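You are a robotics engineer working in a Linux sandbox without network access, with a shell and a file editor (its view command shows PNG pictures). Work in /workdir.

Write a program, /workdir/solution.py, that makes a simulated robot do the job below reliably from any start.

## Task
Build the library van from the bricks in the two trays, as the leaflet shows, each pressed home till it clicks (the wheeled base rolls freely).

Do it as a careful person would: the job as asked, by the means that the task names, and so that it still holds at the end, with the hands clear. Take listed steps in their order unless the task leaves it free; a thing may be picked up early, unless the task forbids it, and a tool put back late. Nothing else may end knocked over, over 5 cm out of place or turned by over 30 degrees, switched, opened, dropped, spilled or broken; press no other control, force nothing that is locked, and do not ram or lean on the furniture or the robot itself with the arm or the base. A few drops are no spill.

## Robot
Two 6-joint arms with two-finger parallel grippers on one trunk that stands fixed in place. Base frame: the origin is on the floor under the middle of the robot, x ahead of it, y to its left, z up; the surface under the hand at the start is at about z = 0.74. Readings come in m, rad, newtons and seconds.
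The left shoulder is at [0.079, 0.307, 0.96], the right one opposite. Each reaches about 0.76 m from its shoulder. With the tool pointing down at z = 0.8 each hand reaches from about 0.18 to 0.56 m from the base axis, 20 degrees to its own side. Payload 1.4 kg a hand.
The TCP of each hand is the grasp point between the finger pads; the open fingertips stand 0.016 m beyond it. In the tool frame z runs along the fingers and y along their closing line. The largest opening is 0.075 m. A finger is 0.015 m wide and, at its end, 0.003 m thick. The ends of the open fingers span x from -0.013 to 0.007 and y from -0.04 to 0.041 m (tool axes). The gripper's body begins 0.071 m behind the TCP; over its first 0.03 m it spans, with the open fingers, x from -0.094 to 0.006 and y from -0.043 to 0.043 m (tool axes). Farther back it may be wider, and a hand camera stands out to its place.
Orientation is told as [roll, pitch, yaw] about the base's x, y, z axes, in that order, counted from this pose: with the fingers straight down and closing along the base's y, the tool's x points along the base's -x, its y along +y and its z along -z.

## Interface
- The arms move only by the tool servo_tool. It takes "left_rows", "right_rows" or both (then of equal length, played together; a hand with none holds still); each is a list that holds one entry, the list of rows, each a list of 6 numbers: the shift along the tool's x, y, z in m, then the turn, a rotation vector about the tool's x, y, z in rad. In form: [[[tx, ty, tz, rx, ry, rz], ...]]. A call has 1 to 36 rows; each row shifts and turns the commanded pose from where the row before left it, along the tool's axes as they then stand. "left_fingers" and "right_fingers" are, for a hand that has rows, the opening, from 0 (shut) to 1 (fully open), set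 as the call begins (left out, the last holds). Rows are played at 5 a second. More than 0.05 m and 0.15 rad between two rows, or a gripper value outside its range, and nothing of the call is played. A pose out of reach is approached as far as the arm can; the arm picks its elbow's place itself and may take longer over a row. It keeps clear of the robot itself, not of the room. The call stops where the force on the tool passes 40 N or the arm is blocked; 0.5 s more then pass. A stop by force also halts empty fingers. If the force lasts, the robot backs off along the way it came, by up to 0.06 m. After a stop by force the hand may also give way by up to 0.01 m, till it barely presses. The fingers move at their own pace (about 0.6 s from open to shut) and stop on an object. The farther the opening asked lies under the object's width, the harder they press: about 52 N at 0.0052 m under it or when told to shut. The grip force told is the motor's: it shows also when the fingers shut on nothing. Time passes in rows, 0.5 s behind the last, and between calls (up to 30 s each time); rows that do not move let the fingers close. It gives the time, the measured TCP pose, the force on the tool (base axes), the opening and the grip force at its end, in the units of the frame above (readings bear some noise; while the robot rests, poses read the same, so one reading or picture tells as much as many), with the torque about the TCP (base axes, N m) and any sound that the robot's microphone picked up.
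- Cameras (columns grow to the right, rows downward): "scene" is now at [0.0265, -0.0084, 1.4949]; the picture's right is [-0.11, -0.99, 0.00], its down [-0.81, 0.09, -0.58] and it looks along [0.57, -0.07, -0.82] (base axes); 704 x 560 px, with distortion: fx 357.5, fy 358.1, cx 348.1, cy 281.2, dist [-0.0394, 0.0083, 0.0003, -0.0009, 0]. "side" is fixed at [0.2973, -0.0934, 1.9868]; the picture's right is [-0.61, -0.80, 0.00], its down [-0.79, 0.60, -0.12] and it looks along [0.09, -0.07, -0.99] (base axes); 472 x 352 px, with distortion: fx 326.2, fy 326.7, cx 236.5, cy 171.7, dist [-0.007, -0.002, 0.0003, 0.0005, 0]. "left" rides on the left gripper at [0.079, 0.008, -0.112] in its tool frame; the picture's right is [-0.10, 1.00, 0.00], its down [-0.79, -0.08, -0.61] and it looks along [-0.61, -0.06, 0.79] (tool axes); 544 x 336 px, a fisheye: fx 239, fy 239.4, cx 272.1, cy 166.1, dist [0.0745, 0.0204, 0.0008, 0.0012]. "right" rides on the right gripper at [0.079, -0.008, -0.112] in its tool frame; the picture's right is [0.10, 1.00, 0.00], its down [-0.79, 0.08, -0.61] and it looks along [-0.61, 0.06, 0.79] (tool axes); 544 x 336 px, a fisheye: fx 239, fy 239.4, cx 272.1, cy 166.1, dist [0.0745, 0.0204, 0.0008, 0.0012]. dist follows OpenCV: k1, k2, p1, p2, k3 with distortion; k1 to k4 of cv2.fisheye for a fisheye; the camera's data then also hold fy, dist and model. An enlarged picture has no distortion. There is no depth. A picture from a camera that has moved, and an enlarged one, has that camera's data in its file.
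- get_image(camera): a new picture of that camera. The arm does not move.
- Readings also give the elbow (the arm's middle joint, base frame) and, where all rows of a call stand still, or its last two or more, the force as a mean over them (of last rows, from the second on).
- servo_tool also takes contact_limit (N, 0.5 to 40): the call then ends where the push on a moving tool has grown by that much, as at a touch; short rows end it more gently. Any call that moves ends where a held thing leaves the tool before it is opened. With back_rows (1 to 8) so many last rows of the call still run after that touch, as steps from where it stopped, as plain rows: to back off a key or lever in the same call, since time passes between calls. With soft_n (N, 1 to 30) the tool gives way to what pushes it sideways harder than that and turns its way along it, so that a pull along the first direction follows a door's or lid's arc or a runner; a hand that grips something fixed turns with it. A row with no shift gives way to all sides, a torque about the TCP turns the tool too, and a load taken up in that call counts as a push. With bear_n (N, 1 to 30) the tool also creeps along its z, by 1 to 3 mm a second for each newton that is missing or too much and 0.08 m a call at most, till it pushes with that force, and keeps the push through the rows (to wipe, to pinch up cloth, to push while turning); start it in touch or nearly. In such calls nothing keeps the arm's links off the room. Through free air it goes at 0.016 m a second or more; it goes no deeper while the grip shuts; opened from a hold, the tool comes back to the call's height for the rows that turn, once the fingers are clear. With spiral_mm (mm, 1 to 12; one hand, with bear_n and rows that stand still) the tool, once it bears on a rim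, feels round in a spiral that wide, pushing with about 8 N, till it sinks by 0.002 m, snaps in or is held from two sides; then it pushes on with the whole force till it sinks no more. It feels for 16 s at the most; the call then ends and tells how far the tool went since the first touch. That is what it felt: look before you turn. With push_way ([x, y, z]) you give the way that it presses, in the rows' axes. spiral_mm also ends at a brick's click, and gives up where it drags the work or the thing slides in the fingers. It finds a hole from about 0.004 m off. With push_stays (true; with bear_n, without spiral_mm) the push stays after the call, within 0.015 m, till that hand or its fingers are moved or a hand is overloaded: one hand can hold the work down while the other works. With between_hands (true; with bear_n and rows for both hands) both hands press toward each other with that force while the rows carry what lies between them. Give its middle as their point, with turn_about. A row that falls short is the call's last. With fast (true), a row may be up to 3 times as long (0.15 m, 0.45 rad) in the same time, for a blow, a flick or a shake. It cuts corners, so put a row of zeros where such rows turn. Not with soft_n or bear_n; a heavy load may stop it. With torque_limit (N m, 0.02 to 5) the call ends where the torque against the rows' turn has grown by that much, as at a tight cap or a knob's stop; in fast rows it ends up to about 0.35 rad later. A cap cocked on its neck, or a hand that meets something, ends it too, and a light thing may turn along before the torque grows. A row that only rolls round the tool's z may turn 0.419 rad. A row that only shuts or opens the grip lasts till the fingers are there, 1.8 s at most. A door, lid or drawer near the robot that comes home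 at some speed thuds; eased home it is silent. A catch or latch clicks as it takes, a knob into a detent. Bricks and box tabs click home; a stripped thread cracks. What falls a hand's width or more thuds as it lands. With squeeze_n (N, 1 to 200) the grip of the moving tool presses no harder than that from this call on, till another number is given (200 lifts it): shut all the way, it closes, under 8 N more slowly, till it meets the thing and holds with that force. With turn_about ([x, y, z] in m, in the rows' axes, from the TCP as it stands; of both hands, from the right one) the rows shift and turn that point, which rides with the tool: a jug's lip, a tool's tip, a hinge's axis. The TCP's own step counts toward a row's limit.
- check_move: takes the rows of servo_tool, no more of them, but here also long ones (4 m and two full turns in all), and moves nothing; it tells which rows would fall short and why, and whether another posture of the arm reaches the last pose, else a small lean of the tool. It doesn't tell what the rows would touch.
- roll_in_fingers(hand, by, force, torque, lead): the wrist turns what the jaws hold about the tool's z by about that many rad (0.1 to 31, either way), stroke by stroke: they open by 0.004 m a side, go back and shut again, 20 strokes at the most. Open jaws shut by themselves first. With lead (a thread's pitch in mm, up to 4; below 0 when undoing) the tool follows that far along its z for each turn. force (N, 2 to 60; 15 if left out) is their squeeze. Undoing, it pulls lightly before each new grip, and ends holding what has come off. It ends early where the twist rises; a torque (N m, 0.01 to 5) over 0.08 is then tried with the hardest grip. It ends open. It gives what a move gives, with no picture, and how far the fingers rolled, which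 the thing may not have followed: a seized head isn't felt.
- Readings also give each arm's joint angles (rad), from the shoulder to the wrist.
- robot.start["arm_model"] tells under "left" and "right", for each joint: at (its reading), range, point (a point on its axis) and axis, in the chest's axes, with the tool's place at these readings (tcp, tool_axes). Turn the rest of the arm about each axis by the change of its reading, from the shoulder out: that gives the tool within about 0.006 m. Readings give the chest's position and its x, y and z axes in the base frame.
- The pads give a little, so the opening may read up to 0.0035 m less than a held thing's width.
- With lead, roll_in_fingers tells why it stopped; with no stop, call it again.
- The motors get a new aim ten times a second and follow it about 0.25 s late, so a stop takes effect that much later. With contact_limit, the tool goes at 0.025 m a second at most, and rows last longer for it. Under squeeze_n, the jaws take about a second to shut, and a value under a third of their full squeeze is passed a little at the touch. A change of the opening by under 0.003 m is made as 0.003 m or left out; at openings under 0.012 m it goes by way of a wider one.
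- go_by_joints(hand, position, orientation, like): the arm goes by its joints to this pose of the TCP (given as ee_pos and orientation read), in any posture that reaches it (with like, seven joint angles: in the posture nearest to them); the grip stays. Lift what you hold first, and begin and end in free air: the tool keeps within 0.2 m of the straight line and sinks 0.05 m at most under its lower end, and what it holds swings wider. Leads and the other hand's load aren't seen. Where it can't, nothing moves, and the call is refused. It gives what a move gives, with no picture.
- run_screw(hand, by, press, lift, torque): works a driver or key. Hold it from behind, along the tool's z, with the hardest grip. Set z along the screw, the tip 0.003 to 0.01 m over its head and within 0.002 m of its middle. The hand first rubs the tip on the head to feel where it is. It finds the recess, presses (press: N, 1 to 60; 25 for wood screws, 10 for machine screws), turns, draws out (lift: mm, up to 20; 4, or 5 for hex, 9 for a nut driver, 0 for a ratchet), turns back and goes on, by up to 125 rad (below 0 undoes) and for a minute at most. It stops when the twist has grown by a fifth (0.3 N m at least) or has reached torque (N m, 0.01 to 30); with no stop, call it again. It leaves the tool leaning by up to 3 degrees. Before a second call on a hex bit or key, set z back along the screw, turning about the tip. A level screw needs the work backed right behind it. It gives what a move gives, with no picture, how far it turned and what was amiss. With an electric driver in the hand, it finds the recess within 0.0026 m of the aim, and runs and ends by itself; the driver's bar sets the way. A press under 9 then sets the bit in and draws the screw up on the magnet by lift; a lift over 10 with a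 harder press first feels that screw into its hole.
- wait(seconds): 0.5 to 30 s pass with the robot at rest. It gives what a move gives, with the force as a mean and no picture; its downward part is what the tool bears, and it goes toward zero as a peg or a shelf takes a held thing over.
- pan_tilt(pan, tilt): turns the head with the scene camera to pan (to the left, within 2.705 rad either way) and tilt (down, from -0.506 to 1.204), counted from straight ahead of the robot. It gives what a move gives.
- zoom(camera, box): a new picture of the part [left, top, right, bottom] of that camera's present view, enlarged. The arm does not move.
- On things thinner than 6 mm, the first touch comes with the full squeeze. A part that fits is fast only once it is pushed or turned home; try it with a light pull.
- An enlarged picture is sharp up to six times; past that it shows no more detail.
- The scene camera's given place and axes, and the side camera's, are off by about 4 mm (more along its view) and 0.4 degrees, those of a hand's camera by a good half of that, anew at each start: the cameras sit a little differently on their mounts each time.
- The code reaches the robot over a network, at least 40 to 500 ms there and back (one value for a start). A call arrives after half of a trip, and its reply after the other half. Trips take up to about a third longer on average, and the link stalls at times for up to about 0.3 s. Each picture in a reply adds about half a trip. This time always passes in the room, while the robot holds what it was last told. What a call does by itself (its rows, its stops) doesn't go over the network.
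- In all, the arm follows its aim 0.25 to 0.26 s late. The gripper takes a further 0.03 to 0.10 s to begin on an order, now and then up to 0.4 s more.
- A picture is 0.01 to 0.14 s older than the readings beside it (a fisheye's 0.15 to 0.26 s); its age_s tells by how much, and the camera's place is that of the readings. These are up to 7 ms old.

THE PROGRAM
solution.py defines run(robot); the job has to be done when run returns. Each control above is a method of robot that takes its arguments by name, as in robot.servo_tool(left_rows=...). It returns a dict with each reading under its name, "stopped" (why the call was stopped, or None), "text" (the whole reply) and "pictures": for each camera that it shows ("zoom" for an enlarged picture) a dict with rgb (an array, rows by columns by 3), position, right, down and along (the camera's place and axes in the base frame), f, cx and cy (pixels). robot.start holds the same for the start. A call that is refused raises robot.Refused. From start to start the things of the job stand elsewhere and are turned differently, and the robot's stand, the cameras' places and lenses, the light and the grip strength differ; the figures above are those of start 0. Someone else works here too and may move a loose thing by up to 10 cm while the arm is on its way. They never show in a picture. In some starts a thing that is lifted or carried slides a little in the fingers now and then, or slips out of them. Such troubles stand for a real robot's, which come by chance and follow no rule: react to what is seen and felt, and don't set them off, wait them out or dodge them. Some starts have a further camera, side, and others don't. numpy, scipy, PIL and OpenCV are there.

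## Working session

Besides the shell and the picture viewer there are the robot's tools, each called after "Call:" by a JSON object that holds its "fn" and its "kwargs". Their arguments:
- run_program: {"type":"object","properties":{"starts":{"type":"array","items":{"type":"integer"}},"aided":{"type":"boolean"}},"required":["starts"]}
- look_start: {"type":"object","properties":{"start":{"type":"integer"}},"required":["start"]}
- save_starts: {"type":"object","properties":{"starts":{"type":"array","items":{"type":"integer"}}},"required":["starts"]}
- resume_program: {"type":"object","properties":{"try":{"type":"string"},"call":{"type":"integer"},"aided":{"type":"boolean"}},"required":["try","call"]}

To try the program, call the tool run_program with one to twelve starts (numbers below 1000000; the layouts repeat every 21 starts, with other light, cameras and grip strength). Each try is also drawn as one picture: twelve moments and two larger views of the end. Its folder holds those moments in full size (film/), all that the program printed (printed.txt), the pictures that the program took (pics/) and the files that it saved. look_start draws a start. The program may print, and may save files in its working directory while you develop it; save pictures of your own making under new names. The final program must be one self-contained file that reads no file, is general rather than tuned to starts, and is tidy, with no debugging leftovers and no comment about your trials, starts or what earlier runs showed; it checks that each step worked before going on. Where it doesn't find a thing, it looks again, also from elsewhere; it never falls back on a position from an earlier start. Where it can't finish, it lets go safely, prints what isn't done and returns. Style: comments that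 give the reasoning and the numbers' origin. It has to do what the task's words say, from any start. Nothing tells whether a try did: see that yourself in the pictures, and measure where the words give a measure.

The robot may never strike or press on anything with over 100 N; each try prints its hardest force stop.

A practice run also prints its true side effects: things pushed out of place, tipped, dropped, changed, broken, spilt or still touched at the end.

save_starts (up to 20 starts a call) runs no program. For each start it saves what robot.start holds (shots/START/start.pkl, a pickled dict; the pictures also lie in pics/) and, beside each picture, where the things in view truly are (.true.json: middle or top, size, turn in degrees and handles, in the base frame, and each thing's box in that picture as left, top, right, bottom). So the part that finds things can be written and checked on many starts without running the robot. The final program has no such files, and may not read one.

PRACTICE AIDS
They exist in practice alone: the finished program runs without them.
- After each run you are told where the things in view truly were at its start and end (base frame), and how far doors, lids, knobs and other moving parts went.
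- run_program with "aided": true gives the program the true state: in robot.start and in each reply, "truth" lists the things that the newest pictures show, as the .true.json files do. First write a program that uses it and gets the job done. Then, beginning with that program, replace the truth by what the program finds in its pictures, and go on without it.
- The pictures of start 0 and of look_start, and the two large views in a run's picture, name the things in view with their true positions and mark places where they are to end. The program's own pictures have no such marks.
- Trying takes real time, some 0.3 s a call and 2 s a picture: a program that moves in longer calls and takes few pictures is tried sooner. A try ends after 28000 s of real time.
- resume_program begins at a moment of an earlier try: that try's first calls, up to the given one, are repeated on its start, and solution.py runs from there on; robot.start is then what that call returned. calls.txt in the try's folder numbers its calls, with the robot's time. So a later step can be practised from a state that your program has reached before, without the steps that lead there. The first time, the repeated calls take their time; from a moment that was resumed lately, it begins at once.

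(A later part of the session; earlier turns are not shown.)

```bash
cd /workdir && cat src/10_math.py src/20_shapes.py src/25_gripper.py
```

```text
import collections
import contextlib
import copy
import functools
import itertools
import math

import cv2
import numpy as np
from scipy.spatial import ConvexHull
from scipy.spatial.transform import Rotation

MM = 0.001
DEG = math.pi / 180


# ---------------------------------------------------------------------------
# Poses (4 x 4 matrices)
# ---------------------------------------------------------------------------

def turn(vector):
    """Rotation matrix of a rotation vector."""
    return cv2.Rodrigues(np.asarray(vector, float))[0]


def turns(axis, angles):
    """Rotation matrices about one unit axis, for any array of angles."""
    cross, angles = np.cross(np.eye(3), axis), np.asarray(angles)[..., None, None]
    return np.eye(3) + np.sin(angles) * cross + (1 - np.cos(angles)) * (cross @ cross)


def turn_vector(matrix):
    return Rotation.from_matrix(matrix).as_rotvec()


def pose(rotation=np.eye(3), position=(0, 0, 0)):
    result = np.zeros(np.shape(rotation)[:-2] + (4, 4))
    result[..., :3, :3], result[..., :3, 3], result[..., 3, 3] = rotation, position, 1
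    return result


def shift(x=0.0, y=0.0, z=0.0):
    return pose(position=(x, y, z))


def spin(x=0.0, y=0.0, z=0.0):
    return pose(turn((x, y, z)))


def flat(x, y, z, yaw):
    """Pose of something that stands level."""
    return pose(turn((0, 0, yaw)), (x, y, z))


def turned(frame, yaw):
    """The pose turned about the upright through its origin."""
    return pose(turn((0, 0, yaw)) @ frame[:3, :3], frame[:3, 3])


def inverse(frame):
    return pose(frame[:3, :3].T, -frame[:3, :3].T @ frame[:3, 3])


def apply(frame, points):
    return np.asarray(points) @ frame[:3, :3].T + frame[:3, 3]


def twist_of(frame):
    """Shift and rotation vector of a pose, as six numbers."""
    return np.r_[frame[:3, 3], turn_vector(frame[:3, :3])]


def pose_of(twist):
    return pose(turn(twist[3:]), twist[:3])


def yaw_of(frame):
    return math.atan2(frame[1, 0], frame[0, 0])


def wrap(angle):
    return (angle + math.pi) % (2 * math.pi) - math.pi


def unit(vector):
    return np.asarray(vector) / (np.linalg.norm(vector) + 1e-12)


def turn_onto(vector, goal):
    """The least rotation that takes one unit vector to the other."""
    return turn(unit(np.cross(vector, goal)) * math.acos(min(1.0, np.dot(vector, goal))))


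def axes_pose(axes, position):
    """Pose from three rounded axes."""
    return pose(Rotation.from_matrix(np.array(axes, float).T).as_matrix(), position)


# ---------------------------------------------------------------------------
# Models of the parts. Their measures come from fitting them to close-ups.
# A part's frame lies in the middle of its underside, x along its longer side
# (on a sloped brick: down the slope).
# ---------------------------------------------------------------------------

PITCH = 16 * MM
BRICK_HEIGHT = 19.2 * MM
PLATE_HEIGHT = 6.4 * MM
SIDE_GAP = 0.2 * MM                 # each side stands this far inside the grid
STUD_RADIUS, STUD_BORE, STUD_HEIGHT = 4.65 * MM, 2.9 * MM, 4.35 * MM
TOE_HEIGHT = 6.6 * MM               # of a sloped brick's low end
WINDOW_POST, WINDOW_BAR = 4.8 * MM, 6 * MM
ROUND_RADIUS = 7.8 * MM
DECK_TOP, DECK_BOTTOM = 32.2 * MM, 22.6 * MM
KEEL = np.array([60, 29.5, 15.5]) * MM      # the block under the deck: half length, half width, underside
AXLE, AXLE_HEIGHT = 48.8 * MM, 14.2 * MM
WHEEL_RADIUS, HUB_RADIUS, WHEEL_FACES = 14.15 * MM, 7.7 * MM, (33 * MM, 46.2 * MM)


def half_spaces(corners):
    """Rows (n, d) of the planes n.p + d <= 0 that bound the corners' hull."""
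    planes = ConvexHull(corners).equations
    return planes[np.unique(planes.round(5) + 0.0, axis=0, return_index=True)[1]]


def box_corners(low, high):
    return np.array(list(itertools.product(*zip(low, high))), float)


def face_points(corners, spacing):
    """Points all over a four-cornered face."""
    a, b, c, d = corners
    across = int(max(np.linalg.norm(b - a), np.linalg.norm(c - d)) / spacing) + 2
    along = int(max(np.linalg.norm(d - a), np.linalg.norm(c - b)) / spacing) + 2
    return np.linspace(np.linspace(a, b, across), np.linspace(d, c, across), along).reshape(-1, 3)


def box_points(corners, spacing):
    faces = ((0, 1, 3, 2), (4, 5, 7, 6), (0, 1, 5, 4), (2, 3, 7, 6), (0, 2, 6, 4), (1, 3, 7, 5))
    return np.vstack([face_points(corners[list(face)], spacing) for face in faces])


class Solids:
    """Convex bodies, for hiding and collision tests."""

    def __init__(self, hulls=()):
        self.hulls = [np.asarray(hull) for hull in hulls]
        planes = [half_spaces(hull) for hull in self.hulls]
        count = max([len(p) for p in planes], default=1)
        self.planes = np.array([np.resize(p, (count, 4)) for p in planes]).reshape(-1, count, 4)

    def moved(self, frame):
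        other = Solids()
        other.hulls = [apply(frame, hull) for hull in self.hulls]
        other.planes = self.planes @ inverse(frame)
        return other

    def __add__(self, more):
        both = Solids()
        both.hulls = self.hulls + more.hulls
        count = max(self.planes.shape[1], more.planes.shape[1])
        both.planes = np.concatenate([p[:, np.arange(count) % p.shape[1]]
                                      for p in (self.planes, more.planes)])
        return both

    def distance(self, points):
        """A lower bound of each point's distance from the bodies; negative inside."""
        if not self.hulls:
            return np.full(len(points), np.inf)
        return (self.planes[..., :3] @ points.T + self.planes[..., 3:]).max(1).min(0)

    def hide(self, points, eye, grow=-0.15 * MM):
        """Which points cannot be seen from the eye."""
        hidden = np.zeros(len(points), bool)
        for planes in self.planes:
            at_point = planes[:, :3] @ points.T + (planes[:, 3:] - grow)
            at_eye = (planes[:, :3] @ eye + planes[:, 3] - grow)[:, None]
            crossing = at_point / (at_point - at_eye + 1e-15)
            enter = np.where(at_point > 0, np.where(at_eye > 0, 2, crossing), 0).max(0)
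            leave = np.where(at_eye > 0, crossing, 1).min(0)
            hidden |= enter < leave
        return hidden


def line(start, end):
    """Points along an edge, each followed by the edge's direction; corners are left out."""
    start, end = np.array(start, float), np.array(end, float)
    length = np.linalg.norm(end - start)
    count = max(1, int(length / (2 * MM)))
    along = (np.arange(count)[:, None] + 0.75) / (count + 0.5)
    return np.hstack([start + along * (end - start), np.tile((end - start) / length, (count, 1))])


def ring(centre, radius, axis=2, count=16):
    """The same for a circle about one of the three axes."""
    angle = (np.arange(count) + 0.5) * 2 * math.pi / count
    first, second = np.eye(3)[(axis + 1) % 3], np.eye(3)[(axis + 2) % 3]
    cos, sin = np.cos(angle)[:, None], np.sin(angle)[:, None]
    return np.hstack([centre + radius * (cos * first + sin * second), cos * second - sin * first])


def prism(profile, low, high):
    """Corners and edges of an (x, z) outline drawn out along y."""
    ends = [[(x, y, z) for x, z in profile] for y in (low, high)]
    edges = [line(a, b) for a, b in zip(*ends)]
    edges += [line(end[i - 1], end[i]) for end in ends for i in range(len(end))]
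    return np.array(ends[0] + ends[1]), np.vstack(edges)


def rectangle(half, bottom, top):
    return [(-half, bottom), (half, bottom), (half, top), (-half, top)]


def rests(*tips):
    """Upright, and then tipped by each of these angles (degrees about x and y)."""
    return [spin(x * DEG, y * DEG) for x, y in ((0, 0), *tips)]


ANY_SIDE = rests((90, 0), (-90, 0), (0, 90), (0, -90), (180, 0))


class Shape:
    """Something rigid: its bodies, their edges, its cylinders (two ends and a radius), and how it can lie."""

    def __init__(self, hulls, edges, studs=(), barrels=(), sides=ANY_SIDE[:1]):
        self.bare_edges, self.rests = np.vstack(edges), sides
        self.studs = np.array(studs, float).reshape(-1, 3)
        self.barrels = list(barrels)
        self.bodies = Solids(hulls)
        up = np.array([0, 0, STUD_HEIGHT])
        stud = np.vstack([ring(up, STUD_RADIUS), ring(up, STUD_BORE), ring(0 * up, STUD_RADIUS, count=12)])
        self.edges = np.vstack([self.bare_edges] + [stud + np.r_[at, 0, 0, 0] for at in self.studs])
        knob = Solids([np.vstack([ring(z, STUD_RADIUS, count=8)[:, :3] for z in (0 * up, up)])])
        self.solids = sum((knob.moved(pose(position=at)) for at in self.studs), self.bodies)
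        self.corners = np.vstack(self.solids.hulls)
        self.low, self.high = self.corners.min(0), self.corners.max(0)
        self.middle = (self.low + self.high) / 2
        self.box = Solids([box_corners(self.low, self.high)])

    def joined(self, other, frame):
        """This with the other set on it at that pose, less the studs and edges that get covered."""
        added = other.bodies.moved(frame)
        studs = np.vstack([self.studs[added.distance(self.studs + (0, 0, 2 * MM)) > 0], apply(frame, other.studs)])
        edges = [self.bare_edges[added.distance(self.bare_edges[:, :3]) > 0.45 * MM],
                 np.hstack([apply(frame, other.bare_edges[:, :3]), other.bare_edges[:, 3:] @ frame[:3, :3].T])]
        barrels = [(apply(frame, start), apply(frame, end), radius) for start, end, radius in other.barrels]
        return Shape(self.bodies.hulls + added.hulls, edges, studs, self.barrels + barrels)

    def rest_at(self, frame):
        """Which of the rests is nearest to this pose; 0 is upright."""
        return int(np.argmax([rest[2, :3] @ frame[2, :3] for rest in self.rests]))

    def set_on(self, height, frame):
        """The pose raised or lowered till the lowest corner is at that height."""
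        return shift(z=height - apply(frame, self.corners)[:, 2].min()) @ frame

    def settled(self, height, frame):
        """The pose, near this one, in which the shape lies flat on that level."""
        up = frame[:3, :3] @ self.rests[self.rest_at(frame)][2, :3]
        return self.set_on(height, pose(turn_onto(up, (0, 0, 1)) @ frame[:3, :3], frame[:3, 3]))

    def seen_from(self, eye):
        """The edge points, with the cylinders' outlines, that show from there."""
        edges = [self.edges]
        for start, end, radius in self.barrels:
            side = np.cross(end - start, eye - start)
            side *= radius / (np.linalg.norm(side) + 1e-12)
            edges += [line(start + s, end + s) for s in (side, -side)]
        edges = np.vstack(edges)
        return edges[~self.solids.hide(edges[:, :3], eye)]


def stud_grid(columns, rows, height):
    return [((i - (columns - 1) / 2) * PITCH, (j - (rows - 1) / 2) * PITCH, height)
            for i in range(columns) for j in range(rows)]


def half_width(studs):
    return studs * PITCH / 2 - SIDE_GAP


def make_brick(columns, rows, height):
    hull, edges = prism(rectangle(half_width(columns), 0, height), -half_width(rows), half_width(rows))
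    return Shape([hull], [edges], stud_grid(columns, rows, height), sides=ANY_SIDE)


def make_slope(rows):
    half, height = half_width(2), BRICK_HEIGHT
    profile = [(-half, 0), (half, 0), (half, TOE_HEIGHT), (0, height), (-half, height)]
    hull, edges = prism(profile, -half_width(rows), half_width(rows))
    # It can't stand on its toe; upside down it lies on that and on its studs.
    sides = rests((90, 0), (-90, 0), (0, -90), (0, 138.5))
    return Shape([hull], [edges], stud_grid(2, rows, height)[:rows], sides=sides)


def make_window(columns):
    half, depth, height = half_width(columns), half_width(1), 2 * BRICK_HEIGHT
    inner, sill, lintel = half - WINDOW_POST, WINDOW_BAR, height - WINDOW_BAR
    bars = [box_corners((a, -depth, c), (b, depth, d)) for a, b, c, d in (
        (-half, half, 0, sill), (-half, half, lintel, height),
        (-half, -inner, 0, height), (inner, half, 0, height))]
    edges = [prism(profile, -depth, depth)[1]
             for profile in (rectangle(half, 0, height), rectangle(inner, sill, lintel))]
    return Shape(bars, edges, stud_grid(columns, 1, height), sides=ANY_SIDE)


def make_round():
    ends = np.array([(0, 0, 0), (0, 0, BRICK_HEIGHT)])
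    hull = np.vstack([ring(end, ROUND_RADIUS, count=12)[:, :3] for end in ends])
    rims = [ring(end, ROUND_RADIUS, count=24) for end in ends]
    return Shape([hull], rims, ends[1:], [(*ends, ROUND_RADIUS)], ANY_SIDE)


def make_base():
    deck, deck_edges = prism(rectangle(half_width(8), DECK_BOTTOM, DECK_TOP), -half_width(4), half_width(4))
    keel, keel_edges = prism(rectangle(KEEL[0], KEEL[2], DECK_BOTTOM), -KEEL[1], KEEL[1])
    hulls, edges, barrels = [deck, keel], [deck_edges, keel_edges[keel_edges[:, 2] < DECK_BOTTOM - MM]], []
    for x, side in itertools.product((-AXLE, AXLE), (-1, 1)):
        ends = np.array([(x, side * y, AXLE_HEIGHT) for y in WHEEL_FACES])
        hulls.append(np.vstack([ring(end, WHEEL_RADIUS, 1, 14)[:, :3] for end in ends]))
        edges += [ring(end, WHEEL_RADIUS, 1, 32) for end in ends] + [ring(ends[1], HUB_RADIUS, 1, 20)]
        barrels.append((*ends, WHEEL_RADIUS))
    return Shape(hulls, edges, stud_grid(8, 4, DECK_TOP), barrels)


SHAPES = {
    "base": make_base(),
    "brick 2x4": make_brick(4, 2, BRICK_HEIGHT),
    "brick 1x2": make_brick(2, 1, BRICK_HEIGHT),
    "plate 2x4": make_brick(4, 2, PLATE_HEIGHT),
    "plate 3x4": make_brick(4, 3, PLATE_HEIGHT),
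    "slope 2x4": make_slope(4),
    "slope 2x2": make_slope(2),
    "window 1x2": make_window(2),
    "window 1x4": make_window(4),
    "round 1x1": make_round(),
}


def symmetries(kind):
    """The turns about its upright axis that leave a part as it is."""
    step = 15 if kind == "round 1x1" else 360 if kind.startswith("slope") else 180
    return [spin(z=angle * DEG) for angle in range(0, 360, step)]


# ---------------------------------------------------------------------------
# The leaflet
# ---------------------------------------------------------------------------

class Slot:
    """A part's place on the base: in studs from its middle toward the front (u)
    and the left (v), in plates over the deck, and its yaw in degrees."""

    def __init__(self, colour, kind, u, v, level, yaw):
        self.colour, self.kind, self.u, self.v = colour, kind, u, v
        self.frame = flat(u * PITCH, v * PITCH, DECK_TOP + level * PLATE_HEIGHT, yaw * DEG)

    def __str__(self):
        return f"{self.colour} {self.kind} at ({self.u}, {self.v})"


# The steps as the leaflet on the table pictures them.
LEAFLET = [
    [Slot("teal", "brick 2x4", -2, v, 0, 0) for v in (-1, 1)],
    [Slot("teal", "brick 2x4", 1, 0, 0, 90), Slot("teal", "slope 2x4", 3, 0, 0, 0)],
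    [Slot(colour, "brick 1x2", i - 2.5, 0, 3, 90) for i, colour in enumerate(("red", "yellow", "blue"))],
    [Slot(colour, "brick 1x2", i - 2.5, 0, 6, 90) for i, colour in enumerate(("green", "purple", "orange"))],
    [Slot("white", "window 1x2", 1, v, 3, 0) for v in (-1.5, 1.5)],
    [Slot("white", "window 1x4", u, 0, 3, 90) for u in (-3.5, 2.5)],
    [Slot("teal", "plate 2x4", -2, v, 9, 0) for v in (-1, 1)] + [Slot("white", "plate 3x4", 1.5, 0, 9, 90)],
    [Slot("yellow", "slope 2x2", -3, 0, 10, 0), Slot("yellow", "slope 2x2", -1, 0, 10, 180),
     Slot("orange", "round 1x1", 1.5, -0.5, 10, 0)],
]


def studs_under(slot):
    """The studs that hold a part, in its own frame."""
    studs = [apply(other.frame, SHAPES[other.kind].studs) for step in LEAFLET for other in step]
    studs = apply(inverse(slot.frame), np.vstack(studs + [SHAPES["base"].studs]))
    return studs[(np.abs(studs) < (*SHAPES[slot.kind].high[:2], MM)).all(1)]

# ---------------------------------------------------------------------------
# The gripper, in the tool's axes
# ---------------------------------------------------------------------------

FULL_OPENING = 0.075
NOTHING_HELD = 8 * MM       # half the width of the narrowest part
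FINGERTIP = 16 * MM
# Sections of a finger in mm: distance behind its tip, thickness, and how far it
# reaches along -x. It ends at x = 6 on the camera's side. Measured with the
# other hand's camera.
FINGER = np.array([(0, 3, 7), (15, 5.5, 21), (28, 10, 33), (55, 26, 58), (87, 26, 88)]) * MM
FINGER_FRONT = 6 * MM
HOUSING = [box_corners((-0.094, -0.052, -0.10), (0.008, 0.052, -0.071)),
           box_corners((-0.078, -0.034, -0.20), (-0.01, 0.034, -0.10)),
           box_corners((-0.01, -0.014, -0.128), (0.07, 0.014, -0.112)),     # the camera's stalk
           box_corners((0.066, -0.026, -0.138), (0.104, 0.026, -0.102))]    # the camera


def finger_sections(opening, side):
    """Four corners for each section: inner front, outer front, outer back, inner back."""
    return np.array([[(x, side * (opening / 2 + y), FINGERTIP - behind)
                      for x, y in ((FINGER_FRONT, 0), (FINGER_FRONT, thick), (-back, thick), (-back, 0))]
                     for behind, thick, back in FINGER])


def make_fingers(opening):
    hulls, edges = [], []
    for side in (-1, 1):
        sections = finger_sections(opening, side)
        hulls += [np.vstack(pair) for pair in zip(sections, sections[1:])]
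        edges += [line(a[corner], b[corner]) for a, b in zip(sections[:2], sections[1:]) for corner in (1, 3)]
        edges += [line(sections[0, 0], sections[0, corner]) for corner in (1, 3)]
    return Shape(hulls, edges)
```

```bash
cd /workdir && cat src/30_vision.py src/40_arm.py
```

```text
# ---------------------------------------------------------------------------
# Fitting a model to a picture
# ---------------------------------------------------------------------------

class Picture:
    """An enlarged (so undistorted) picture, with the camera's pose in the base frame."""

    def __init__(self, data, camera=None):
        self.rgb = np.asarray(data["rgb"])
        self.f, self.centre = data["f"], np.array([data["cx"], data["cy"]])
        self.size = np.array(self.rgb.shape[1::-1])
        self.camera = camera_pose(data) if camera is None else camera
        # How well a level's height and tilt are known in it: a hand's camera is less sure of its place.
        self.level_spread = (0.5 * MM, 0.005) if camera is None else (5 * MM, 0.02)
        self.smooth = cv2.GaussianBlur(self.rgb.astype(np.float32), (0, 0), 1.0)
        self.slopes = [cv2.Sobel(self.smooth, cv2.CV_32F, 1 - axis, axis, scale=1 / 8) for axis in (0, 1)]
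        # What counts as a faint edge: well above the grain, and less where it is dark.
        grain = np.median(np.abs(self.slopes[0][::3, ::3]))
        light = cv2.blur(self.smooth.mean(2), (7, 7))
        self.faint = (1.0 + 4 * grain) * (0.35 + light / 220)
        self.fields = {}

    @property
    def eye(self):
        return self.camera[:3, 3]

    def cut_out(self, cut):
        """The part [rows, columns] as a picture of its own."""
        other = copy.copy(self)
        other.rgb, other.smooth, other.faint = self.rgb[cut], self.smooth[cut], self.faint[cut]
        other.slopes, other.fields = [slope[cut] for slope in self.slopes], {}
        other.centre = self.centre - (cut[1].start, cut[0].start)
        other.size = np.array(other.rgb.shape[1::-1])
        return other

    def project(self, points):
        """Pixels and depths of base-frame points."""
        local = apply(inverse(self.camera), points)
        depth = np.maximum(local[..., 2:], 1e-3)
        return self.f * local[..., :2] / depth + self.centre, depth[..., 0]

    def on_level(self, pixels, height):
        """Where the rays of these pixels meet a level plane."""
        pixels = np.asarray(pixels, float)
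        rays = np.concatenate([(pixels - self.centre) / self.f, np.ones_like(pixels[..., :1])], -1)
        rays = rays @ self.camera[:3, :3].T
        return self.eye + rays * (height - self.eye[2]) / rays[..., 2:]

    def holds(self, pixels, margin=2):
        return ((pixels > margin) & (pixels < self.size - 1 - margin)).all(-1)

    def scale_at(self, point):
        """Pixels per metre there."""
        return self.f / self.project(point)[1]

    def sample(self, image, pixels):
        pixels = np.asarray(pixels, np.float32)
        grid = pixels.reshape(len(pixels), -1, 2)
        found = cv2.remap(image, grid, None, cv2.INTER_LINEAR, borderMode=cv2.BORDER_REPLICATE)
        return found.reshape(pixels.shape[:-1] + image.shape[2:])

    def edges_across(self, pixels, normals, reach):
        """Offsets and weights (0 to 1) of all edges that cross each short search line."""
        steps = np.arange(-reach - 1, reach + 2)
        spots = pixels[:, None] + steps[:, None] * normals[:, None]
        gx, gy = (self.sample(slope, spots) for slope in self.slopes)
        nx, ny = normals[:, 0, None, None], normals[:, 1, None, None]
        across = np.sqrt(((gx * nx + gy * ny) ** 2).mean(2))
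        along = np.sqrt(((gx * ny - gy * nx) ** 2).mean(2))
        before, here, after = across[:, :-2], across[:, 1:-1], across[:, 2:]
        peak = (here > before) & (here >= after)
        offsets = steps[1:-1] + np.where(peak, 0.5 * (before - after) / (before - 2 * here + after - 1e-9), 0)
        faint = self.sample(self.faint, spots[:, 1:-1])
        clear = np.maximum(here - 1.5 * along[:, 1:-1], 0) ** 2
        return offsets, peak * clear / (here ** 2 + faint ** 2)

    def direction_field(self, shrink):
        """Edge direction (doubled angle) times certainty, at a coarser scale."""
        if shrink not in self.fields:
            small = cv2.resize(self.smooth, None, fx=1 / shrink, fy=1 / shrink, interpolation=cv2.INTER_AREA)
            faint = cv2.resize(self.faint, small.shape[1::-1], interpolation=cv2.INTER_AREA)
            gx, gy = (cv2.Sobel(small, cv2.CV_32F, 1 - axis, axis, scale=1 / 8) for axis in (0, 1))
            xx, yy, xy = (gx * gx).mean(2), (gy * gy).mean(2), (gx * gy).mean(2)
            norm = xx + yy + (faint * (1 + 0.5 * shrink)) ** 2
            self.fields[shrink] = np.dstack([(xx - yy) / norm, 2 * xy / norm])
        return self.fields[shrink]


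def camera_pose(data):
    return axes_pose([data[axis] for axis in ("right", "down", "along")], data["position"])


def visible_edges(picture, shape, frame, screens=None):
    """The model's edge points that neither it nor the screens (base frame) hide."""
    edges = shape.seen_from(apply(inverse(frame), picture.eye))
    if screens is not None:
        edges = edges[~screens.hide(apply(frame, edges[:, :3]), picture.eye, grow=0.7 * MM)]
    return edges


def trace(picture, edges, frame):
    """Pixels of edge points and the edges' normals in the picture."""
    pixels = picture.project(apply(frame, edges[:, :3]))[0]
    tangents = picture.project(apply(frame, edges[:, :3] + 1e-4 * edges[:, 3:]))[0] - pixels
    tangents /= np.linalg.norm(tangents, axis=1)[:, None] + 1e-12
    return pixels, tangents[:, ::-1] * (1, -1)


def search(picture, shape, guesses, reach, screens=None, cell=0.9 * MM, lying=True):
    """Slide each guess over the picture; give (score, pose) of its best match, best first.

    A match scores the agreement of the edges' directions, which averages to
    nothing over clutter. The pose is moved along the level it is lying on, or
    else square to the line of sight.
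    """
    scale = picture.scale_at(apply(guesses[0], shape.middle))
    shrink = max(1, round(scale * cell))
    span = int(reach * scale / shrink) + 1
    field = cv2.copyMakeBorder(picture.direction_field(shrink), *[2 * span] * 4, cv2.BORDER_CONSTANT)
    windows = np.lib.stride_tricks.sliding_window_view(field, (2 * span + 1, 2 * span + 1), (0, 1))
    matches = []
    for guess in guesses:
        edges = visible_edges(picture, shape, guess, screens)
        edges = edges[np.linspace(0, len(edges) - 1, min(len(edges), 400)).astype(int)]
        pixels, normals = trace(picture, edges, guess)
        cells = np.rint((pixels + 0.5) / shrink - 0.5).astype(int) + span
        inside = ((cells >= 0) & (cells < windows.shape[1::-1])).all(1)
        if inside.sum() < 12:
            continue
        nx, ny = normals[inside].T
        wanted = np.stack([nx * nx - ny * ny, 2 * nx * ny], 1).astype(np.float32)
        scores = np.tensordot(wanted, windows[cells[inside, 1], cells[inside, 0]], 2) / len(edges)
        row, column = np.unravel_index(scores.argmax(), scores.shape)
        middle = apply(guess, shape.middle)
        pixel = picture.project(middle)[0] + (np.array([column, row]) - span) * shrink
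        ray = picture.camera[:3, :3] @ np.r_[(pixel - picture.centre) / picture.f, 1]
        normal = np.array([0, 0, 1]) if lying else ray
        spot = picture.eye + ray * ((middle - picture.eye) @ normal) / (ray @ normal)
        matches.append((float(scores.max()), pose(position=spot - middle) @ guess))
    return sorted(matches, key=lambda match: -match[0])


class Fit:
    """A fitted pose, the share of the model's edge points found there, and how many there are."""

    def __init__(self, frame, score=0.0, count=0):
        self.frame, self.score, self.count = frame, score, count


def lying_spread(sideways, height, tilt, yaw):
    """The spread, for refine, of something that lies on a level."""
    return [sideways, sideways, height, tilt, tilt, yaw]


def refine(picture, shape, guess, spread, reach=2 * MM, screens=None, prior=None):
    """Pull the model's edges onto the picture's.

    spread: how far the pose may be from the prior (default: the guess), as three
    shifts and three turns in the base's axes. Every edge near a model point
    pulls on it, inside a window that narrows step by step.
    """
    frame, prior = guess, guess if prior is None else prior
    per_spread = np.kron(np.eye(2), prior[:3, :3]) / np.array(spread)[:, None]
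    stiffness = per_spread.T @ per_spread
    widest = max(2.0, reach * picture.scale_at(apply(guess, shape.middle)))
    for stage, window in enumerate((widest, max(2.0, widest / 2), 2.0)):
        if stage != 1:
            edges = visible_edges(picture, shape, frame, screens)
        pixels, normals = trace(picture, edges, frame)
        inside = picture.holds(pixels)
        if inside.sum() < 12:
            return Fit(guess)
        points, pixels, normals = edges[inside, :3], pixels[inside], normals[inside]
        offsets, weights = picture.edges_across(pixels, normals, int(window) + 2)
        # How each point moves along its normal when the pose changes.
        local = inverse(picture.camera) @ frame
        x, y, z = apply(local, points).T
        nx, ny = normals.T
        pull = np.stack([nx, ny, -(nx * x + ny * y) / z], 1) * (picture.f / z)[:, None] @ local[:3, :3]
        rates = np.hstack([pull, np.cross(points, pull)])
        away, change = twist_of(inverse(prior) @ frame), np.zeros(6)
        for width in np.geomspace(window / 2, max(0.8, window / 5), 7):
            near = weights * np.exp(-0.5 * ((offsets - (rates @ change)[:, None]) / width) ** 2)
            total = near.sum(1)
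            targets = (near * offsets).sum(1) / (total + 1e-9)
            # Neighbouring points err alike, so each counts as thrice as vague as the window.
            trust = total / (total + 0.3) / (3 * width) ** 2
            normal = rates.T @ (rates * trust[:, None]) + stiffness
            change = np.linalg.solve(normal, rates.T @ (trust * targets) - stiffness @ away)
        frame = frame @ pose_of(change)
    return Fit(frame, float(near.max(1).mean()), len(points))



# ---------------------------------------------------------------------------
# Arms
# ---------------------------------------------------------------------------

FINGERS_DOWN = np.diag([-1.0, 1.0, -1.0])
JOINTS = [0, 1, 3, 4, 5, 6]         # the third of the seven readings is no joint
SHOULDER, WRIST = 1, [3, 4, 5]      # among those six

# The joints' figures (rad) come from moving each one slowly to and fro.
PRE_SLIDING = 2.5e-3    # travel over which a joint's friction builds up
RUN_UP = 0.018          # travel after which it slides steadily, and so stops where it is meant to
BACKLASH = np.array([3.7, 1.5, 0.3, 0.8, 2.0, 1.5]) * 1e-3      # half the play of each gear
# N m per rad, from how far the command has to lead for a given force.
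STIFFNESS = np.array([80.0, 80.0, 80.0, 10.0, 10.0, 10.0])

# check_move shows where the arm would meet the robot itself: when it swings inward
# or folds its elbow past these angles, and when the camera, the back of the
# gripper or the fingertips (tool's axes) come too near the trunk's upper corner.
INMOST_SWING, TIGHTEST_ELBOW = 1.26, 2.61
OUTERMOST = np.array([(0.1, 0, -0.11, 1), (-0.09, 0, -0.07, 1), (0, 0, FINGERTIP, 1)]).T
TRUNK, TRUNK_MARGIN = np.array([[0.16], [0.4], [0.76]]), 0.067


class Trouble(Exception):
    """A step did not work out."""


class Rethink(Trouble):
    """A closer look has shown that a plan won't do; all is still where it is thought to be."""


class Linkage:
    """Forward and inverse kinematics from the robot's arm model."""

    def __init__(self, start, hand):
        model = start["arm_model"][hand]
        chest = np.array(start["chest position"]).round(2)
        self.at = np.array(model["at"])[JOINTS]
        self.limits = np.array(model["range"])[JOINTS]
        self.points = np.array(model["point"])[JOINTS] + chest
        self.axes = np.array([unit(model["axis"][joint]) for joint in JOINTS])
        self.tool = axes_pose(model["tool_axes"], np.array(model["tcp"]) + chest)
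        # The last two axes cross in the wrist point, which lies in the plane of
        # the three parallel joints.
        self.wrist = self.points[4] + self.axes[4] * (self.axes[4] @ (self.points[5] - self.points[4]))
        self.wrist_in_tool = apply(inverse(self.tool), self.wrist)
        self.outward = np.cross(self.axes[1], (0, 0, 1))
        self.upper = self.in_plane(self.points[2] - self.points[1])
        self.fore = self.in_plane(self.points[3] - self.points[2])
        self.straight = self.at[2] - np.angle(self.fore / self.upper)
        self.limits[0, 1], self.limits[2] = INMOST_SWING, (self.straight + 0.05, TIGHTEST_ELBOW)

    def in_plane(self, vector):
        """A vector of the arm's plane as a complex number whose angle grows with the joints'."""
        return vector[..., 2] + 1j * (vector @ self.outward)

    def stages(self, joints):
        """How these joint angles (one set or many) move each link, from the trunk to the tool."""
        frames = [np.eye(4)]
        for axis, point, angle in zip(self.axes, self.points, np.moveaxis(joints - self.at, -1, 0)):
            rotation = turns(axis, angle)
            frames.append(frames[-1] @ pose(rotation, point - rotation @ point))
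        return frames

    def forward(self, joints):
        return self.stages(joints)[-1] @ self.tool

    def chain(self, joints):
        """The tool's pose, and each joint's axis and a point on it."""
        *frames, last = self.stages(joints)
        return (last @ self.tool, np.array([frame[:3, :3] @ axis for frame, axis in zip(frames, self.axes)]),
                np.array([apply(frame, point) for frame, point in zip(frames, self.points)]))

    def jacobian(self, joints, in_tool):
        """Speed of a point that rides on the tool (rows 0-2) and its turn (rows 3-5) per joint."""
        tool, axes, points = self.chain(joints)
        return np.vstack([np.cross(axes, apply(tool, in_tool) - points).T, axes.T])

    def solve(self, tools):
        """Joint angles (elbow up, unlimited) for one pose or many; too far ones get a straight elbow."""
        origin, pitch_axis, rotations = self.points[0], self.axes[1], tools[..., :3, :3]
        wrist = rotations @ self.wrist_in_tool + tools[..., :3, 3] - origin
        swing = wrap(np.arctan2(wrist[..., 1], wrist[..., 0]) - math.atan2(self.outward[1], self.outward[0]))
        back = turns((0, 0, 1), -swing)
        change = back @ rotations @ self.tool[:3, :3].T
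        roll_axis = change @ self.axes[5]
        sense = np.sign(np.cross(self.axes[4], self.axes[5]) @ pitch_axis)
        side = sense * (np.arcsin(np.clip(roll_axis @ pitch_axis, -1, 1)) - math.asin(self.axes[5] @ pitch_axis))
        sideways = turns(self.axes[4], side)
        pitch = np.angle(self.in_plane(roll_axis) / self.in_plane(sideways @ self.axes[5]))
        pitched = turns(pitch_axis, pitch)
        rolled = np.swapaxes(pitched @ sideways, -1, -2) @ change @ self.axes[4]
        roll = np.arctan2(rolled @ np.cross(self.axes[5], self.axes[4]), rolled @ self.axes[4])
        span = self.in_plane((back @ wrist[..., None])[..., 0] + origin - self.points[1]
                             + pitched @ (self.points[3] - self.wrist))
        upper, fore = abs(self.upper), abs(self.fore)
        bend = np.arccos(np.clip((abs(span) ** 2 - upper ** 2 - fore ** 2) / (2 * upper * fore), -1, 1))
        shoulder = np.angle(span / (upper + fore * np.exp(1j * bend)) / self.upper)
        elbow = self.straight + bend - self.at[2]
        joints = self.at + np.stack([swing * self.axes[0][2], shoulder, elbow,
                                     pitch - shoulder - elbow, side, roll], -1)
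        joints[..., [3, 5]] = wrap(joints[..., [3, 5]])
        return joints

    def slack(self, joints):
        """About how far (rad) the arm is from the end of a joint's range, from being stretched, or from the trunk."""
        ends = np.minimum(joints - self.limits[:, 0], self.limits[:, 1] - joints).min(-1)
        beyond = np.maximum(np.abs(self.forward(joints)[..., :3, :] @ OUTERMOST) - TRUNK, 0)
        trunk = 4 * (np.linalg.norm(beyond, axis=-2).min(-1) - TRUNK_MARGIN)
        return np.min([ends, (joints[..., 2] - self.straight - 0.1) / 2, trunk], 0)

    def reach(self, point):
        """Level distance from the shoulder's upright axis."""
        return np.linalg.norm((point - self.points[0])[..., :2], axis=-1)

    def dead_band(self, joints):
        """How far a command leads a sliding joint: its friction, which grows with its load, over its stiffness."""
        tool = self.forward(joints)
        slant = np.linalg.norm(tool[:2, 2])
        return np.array([8.5, 5.5 + 44 * self.reach(tool[:3, 3]), 13.5 + 4 * slant,
                         12.8 + 9 * slant, 13.4, 11.5]) * 1e-3


class Arm:
    """One arm, driven joint by joint with the joints' friction and play allowed for."""

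    def __init__(self, robot, hand, sounds):
        self.robot, self.name, self.sounds = robot, hand, sounds
        self.link = Linkage(robot.start, hand)
        self.motors = np.array(robot.start[hand + "_joint angles"])[JOINTS]
        self.play = np.zeros(6)             # motor minus link
        self.aim = self.motors              # the commanded joint angles, as far as they are known
        self.read(robot.start)

    @property
    def joints(self):
        return self.motors - self.play

    def read(self, reply):
        motors = np.array(reply[self.name + "_joint angles"])[JOINTS]
        self.play = np.clip(self.play + motors - self.motors, -BACKLASH, BACKLASH)
        self.motors, self.stopped = motors, reply.get("stopped")
        self.force = np.array(reply[self.name + "_contact_force"])
        self.opening = reply[self.name + "_grip_width"]
        for sound in ("click", "pop"):
            self.sounds[sound] += str(reply.get("heard")).count(sound)
        if reply.get("heard"): note("HEARD", what=str(reply.get("heard")))

    def rows_to(self, aims):
        """Rows that lead the command through these joint angles."""
        rows, last = [], self.link.forward(self.aim)
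        for aim in aims:
            step = twist_of(inverse(last) @ self.link.forward(aim))
            parts = math.ceil(max(np.linalg.norm(step[:3]) / 0.045, np.linalg.norm(step[3:]) / 0.135, 1e-6))
            for part in range(1, parts + 1):
                tool = self.link.forward(self.aim + (aim - self.aim) * part / parts)
                rows.append([float(x) for x in twist_of(inverse(last) @ tool)])
                last = tool
            self.aim = np.array(aim)
        return rows

    def command(self, aims, fingers=None):
        """Play these commands. A stop leaves the command near the arm, and is a Trouble."""
        rows = self.rows_to(aims)
        options = {} if fingers is None else {self.name + "_fingers": float(np.clip(fingers / FULL_OPENING, 0, 1))}
        for first in range(0, len(rows), 36):
            try:
                self.read(self.robot.servo_tool(**{self.name + "_rows": [rows[first:first + 36]]}, **options))
            except self.robot.Refused as refusal:
                self.stopped = str(refusal)
            if self.stopped:
                self.aim = self.motors
                note("STOPPED", why=self.stopped)
                raise Trouble(f"the {self.name} arm was stopped: {self.stopped}")

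    def set_fingers(self, opening):
        self.command([self.aim] * 4, opening)

    def follow(self, path, fingers=None, free=True):
        """Go through these joint angles, each command ahead by the joint's play and dead band.

        At the end the commands fall back into the middle of their bands, where the joints stay put.
        """
        joints, play, lead = self.joints, self.play, self.aim - self.motors
        aims, run = [], np.zeros(6)
        for point in np.clip(path, *self.link.limits.T):
            step, band = point - joints, self.link.dead_band(point)
            lead = np.clip(lead + step / PRE_SLIDING * band, -band, band)
            play = np.clip(play + step / PRE_SLIDING * 2 * BACKLASH, -BACKLASH, BACKLASH)
            run = np.where(step * run < 0, 0, run) + step
            joints = point
            aims.append(point + play + lead)
        self.command(aims + [aims[-1]] * 2 + [joints + play], fingers)
        # Where a joint slid freely, its rest tells where the command truly was.
        slid = np.abs(run) > 0.7 * RUN_UP
        self.play = np.where(slid, play, self.play)
        miss = self.motors - (joints + play)
        if free:
            self.aim = self.aim + slid * miss * np.clip(np.abs(miss) / 0.016, 0.25, 1)

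    def settle(self, goal, ways, fingers=None):
        """Bring joints to the goal with a run-up in the given ways (+1 or -1; 0 stays as it is)."""
        start = self.joints
        goal = np.where(ways == 0, start, goal)
        back = goal - ways * np.maximum(RUN_UP, (goal - start) * ways)
        self.follow(joint_path(start, back) + [back] + list(np.linspace(back, goal, 5)[1:]), fingers)


def eased(count):
    """Shares of a way that starts and ends slowly."""
    return (1 - np.cos(np.linspace(0, math.pi, count + 1)[1:])) / 2


def joint_path(start, *stations):
    path = []
    for goal in stations:
        path += [start + (goal - start) * t for t in eased(int(np.abs(goal - start).max() / 0.1) + 2)]
        start = goal
    return path
```

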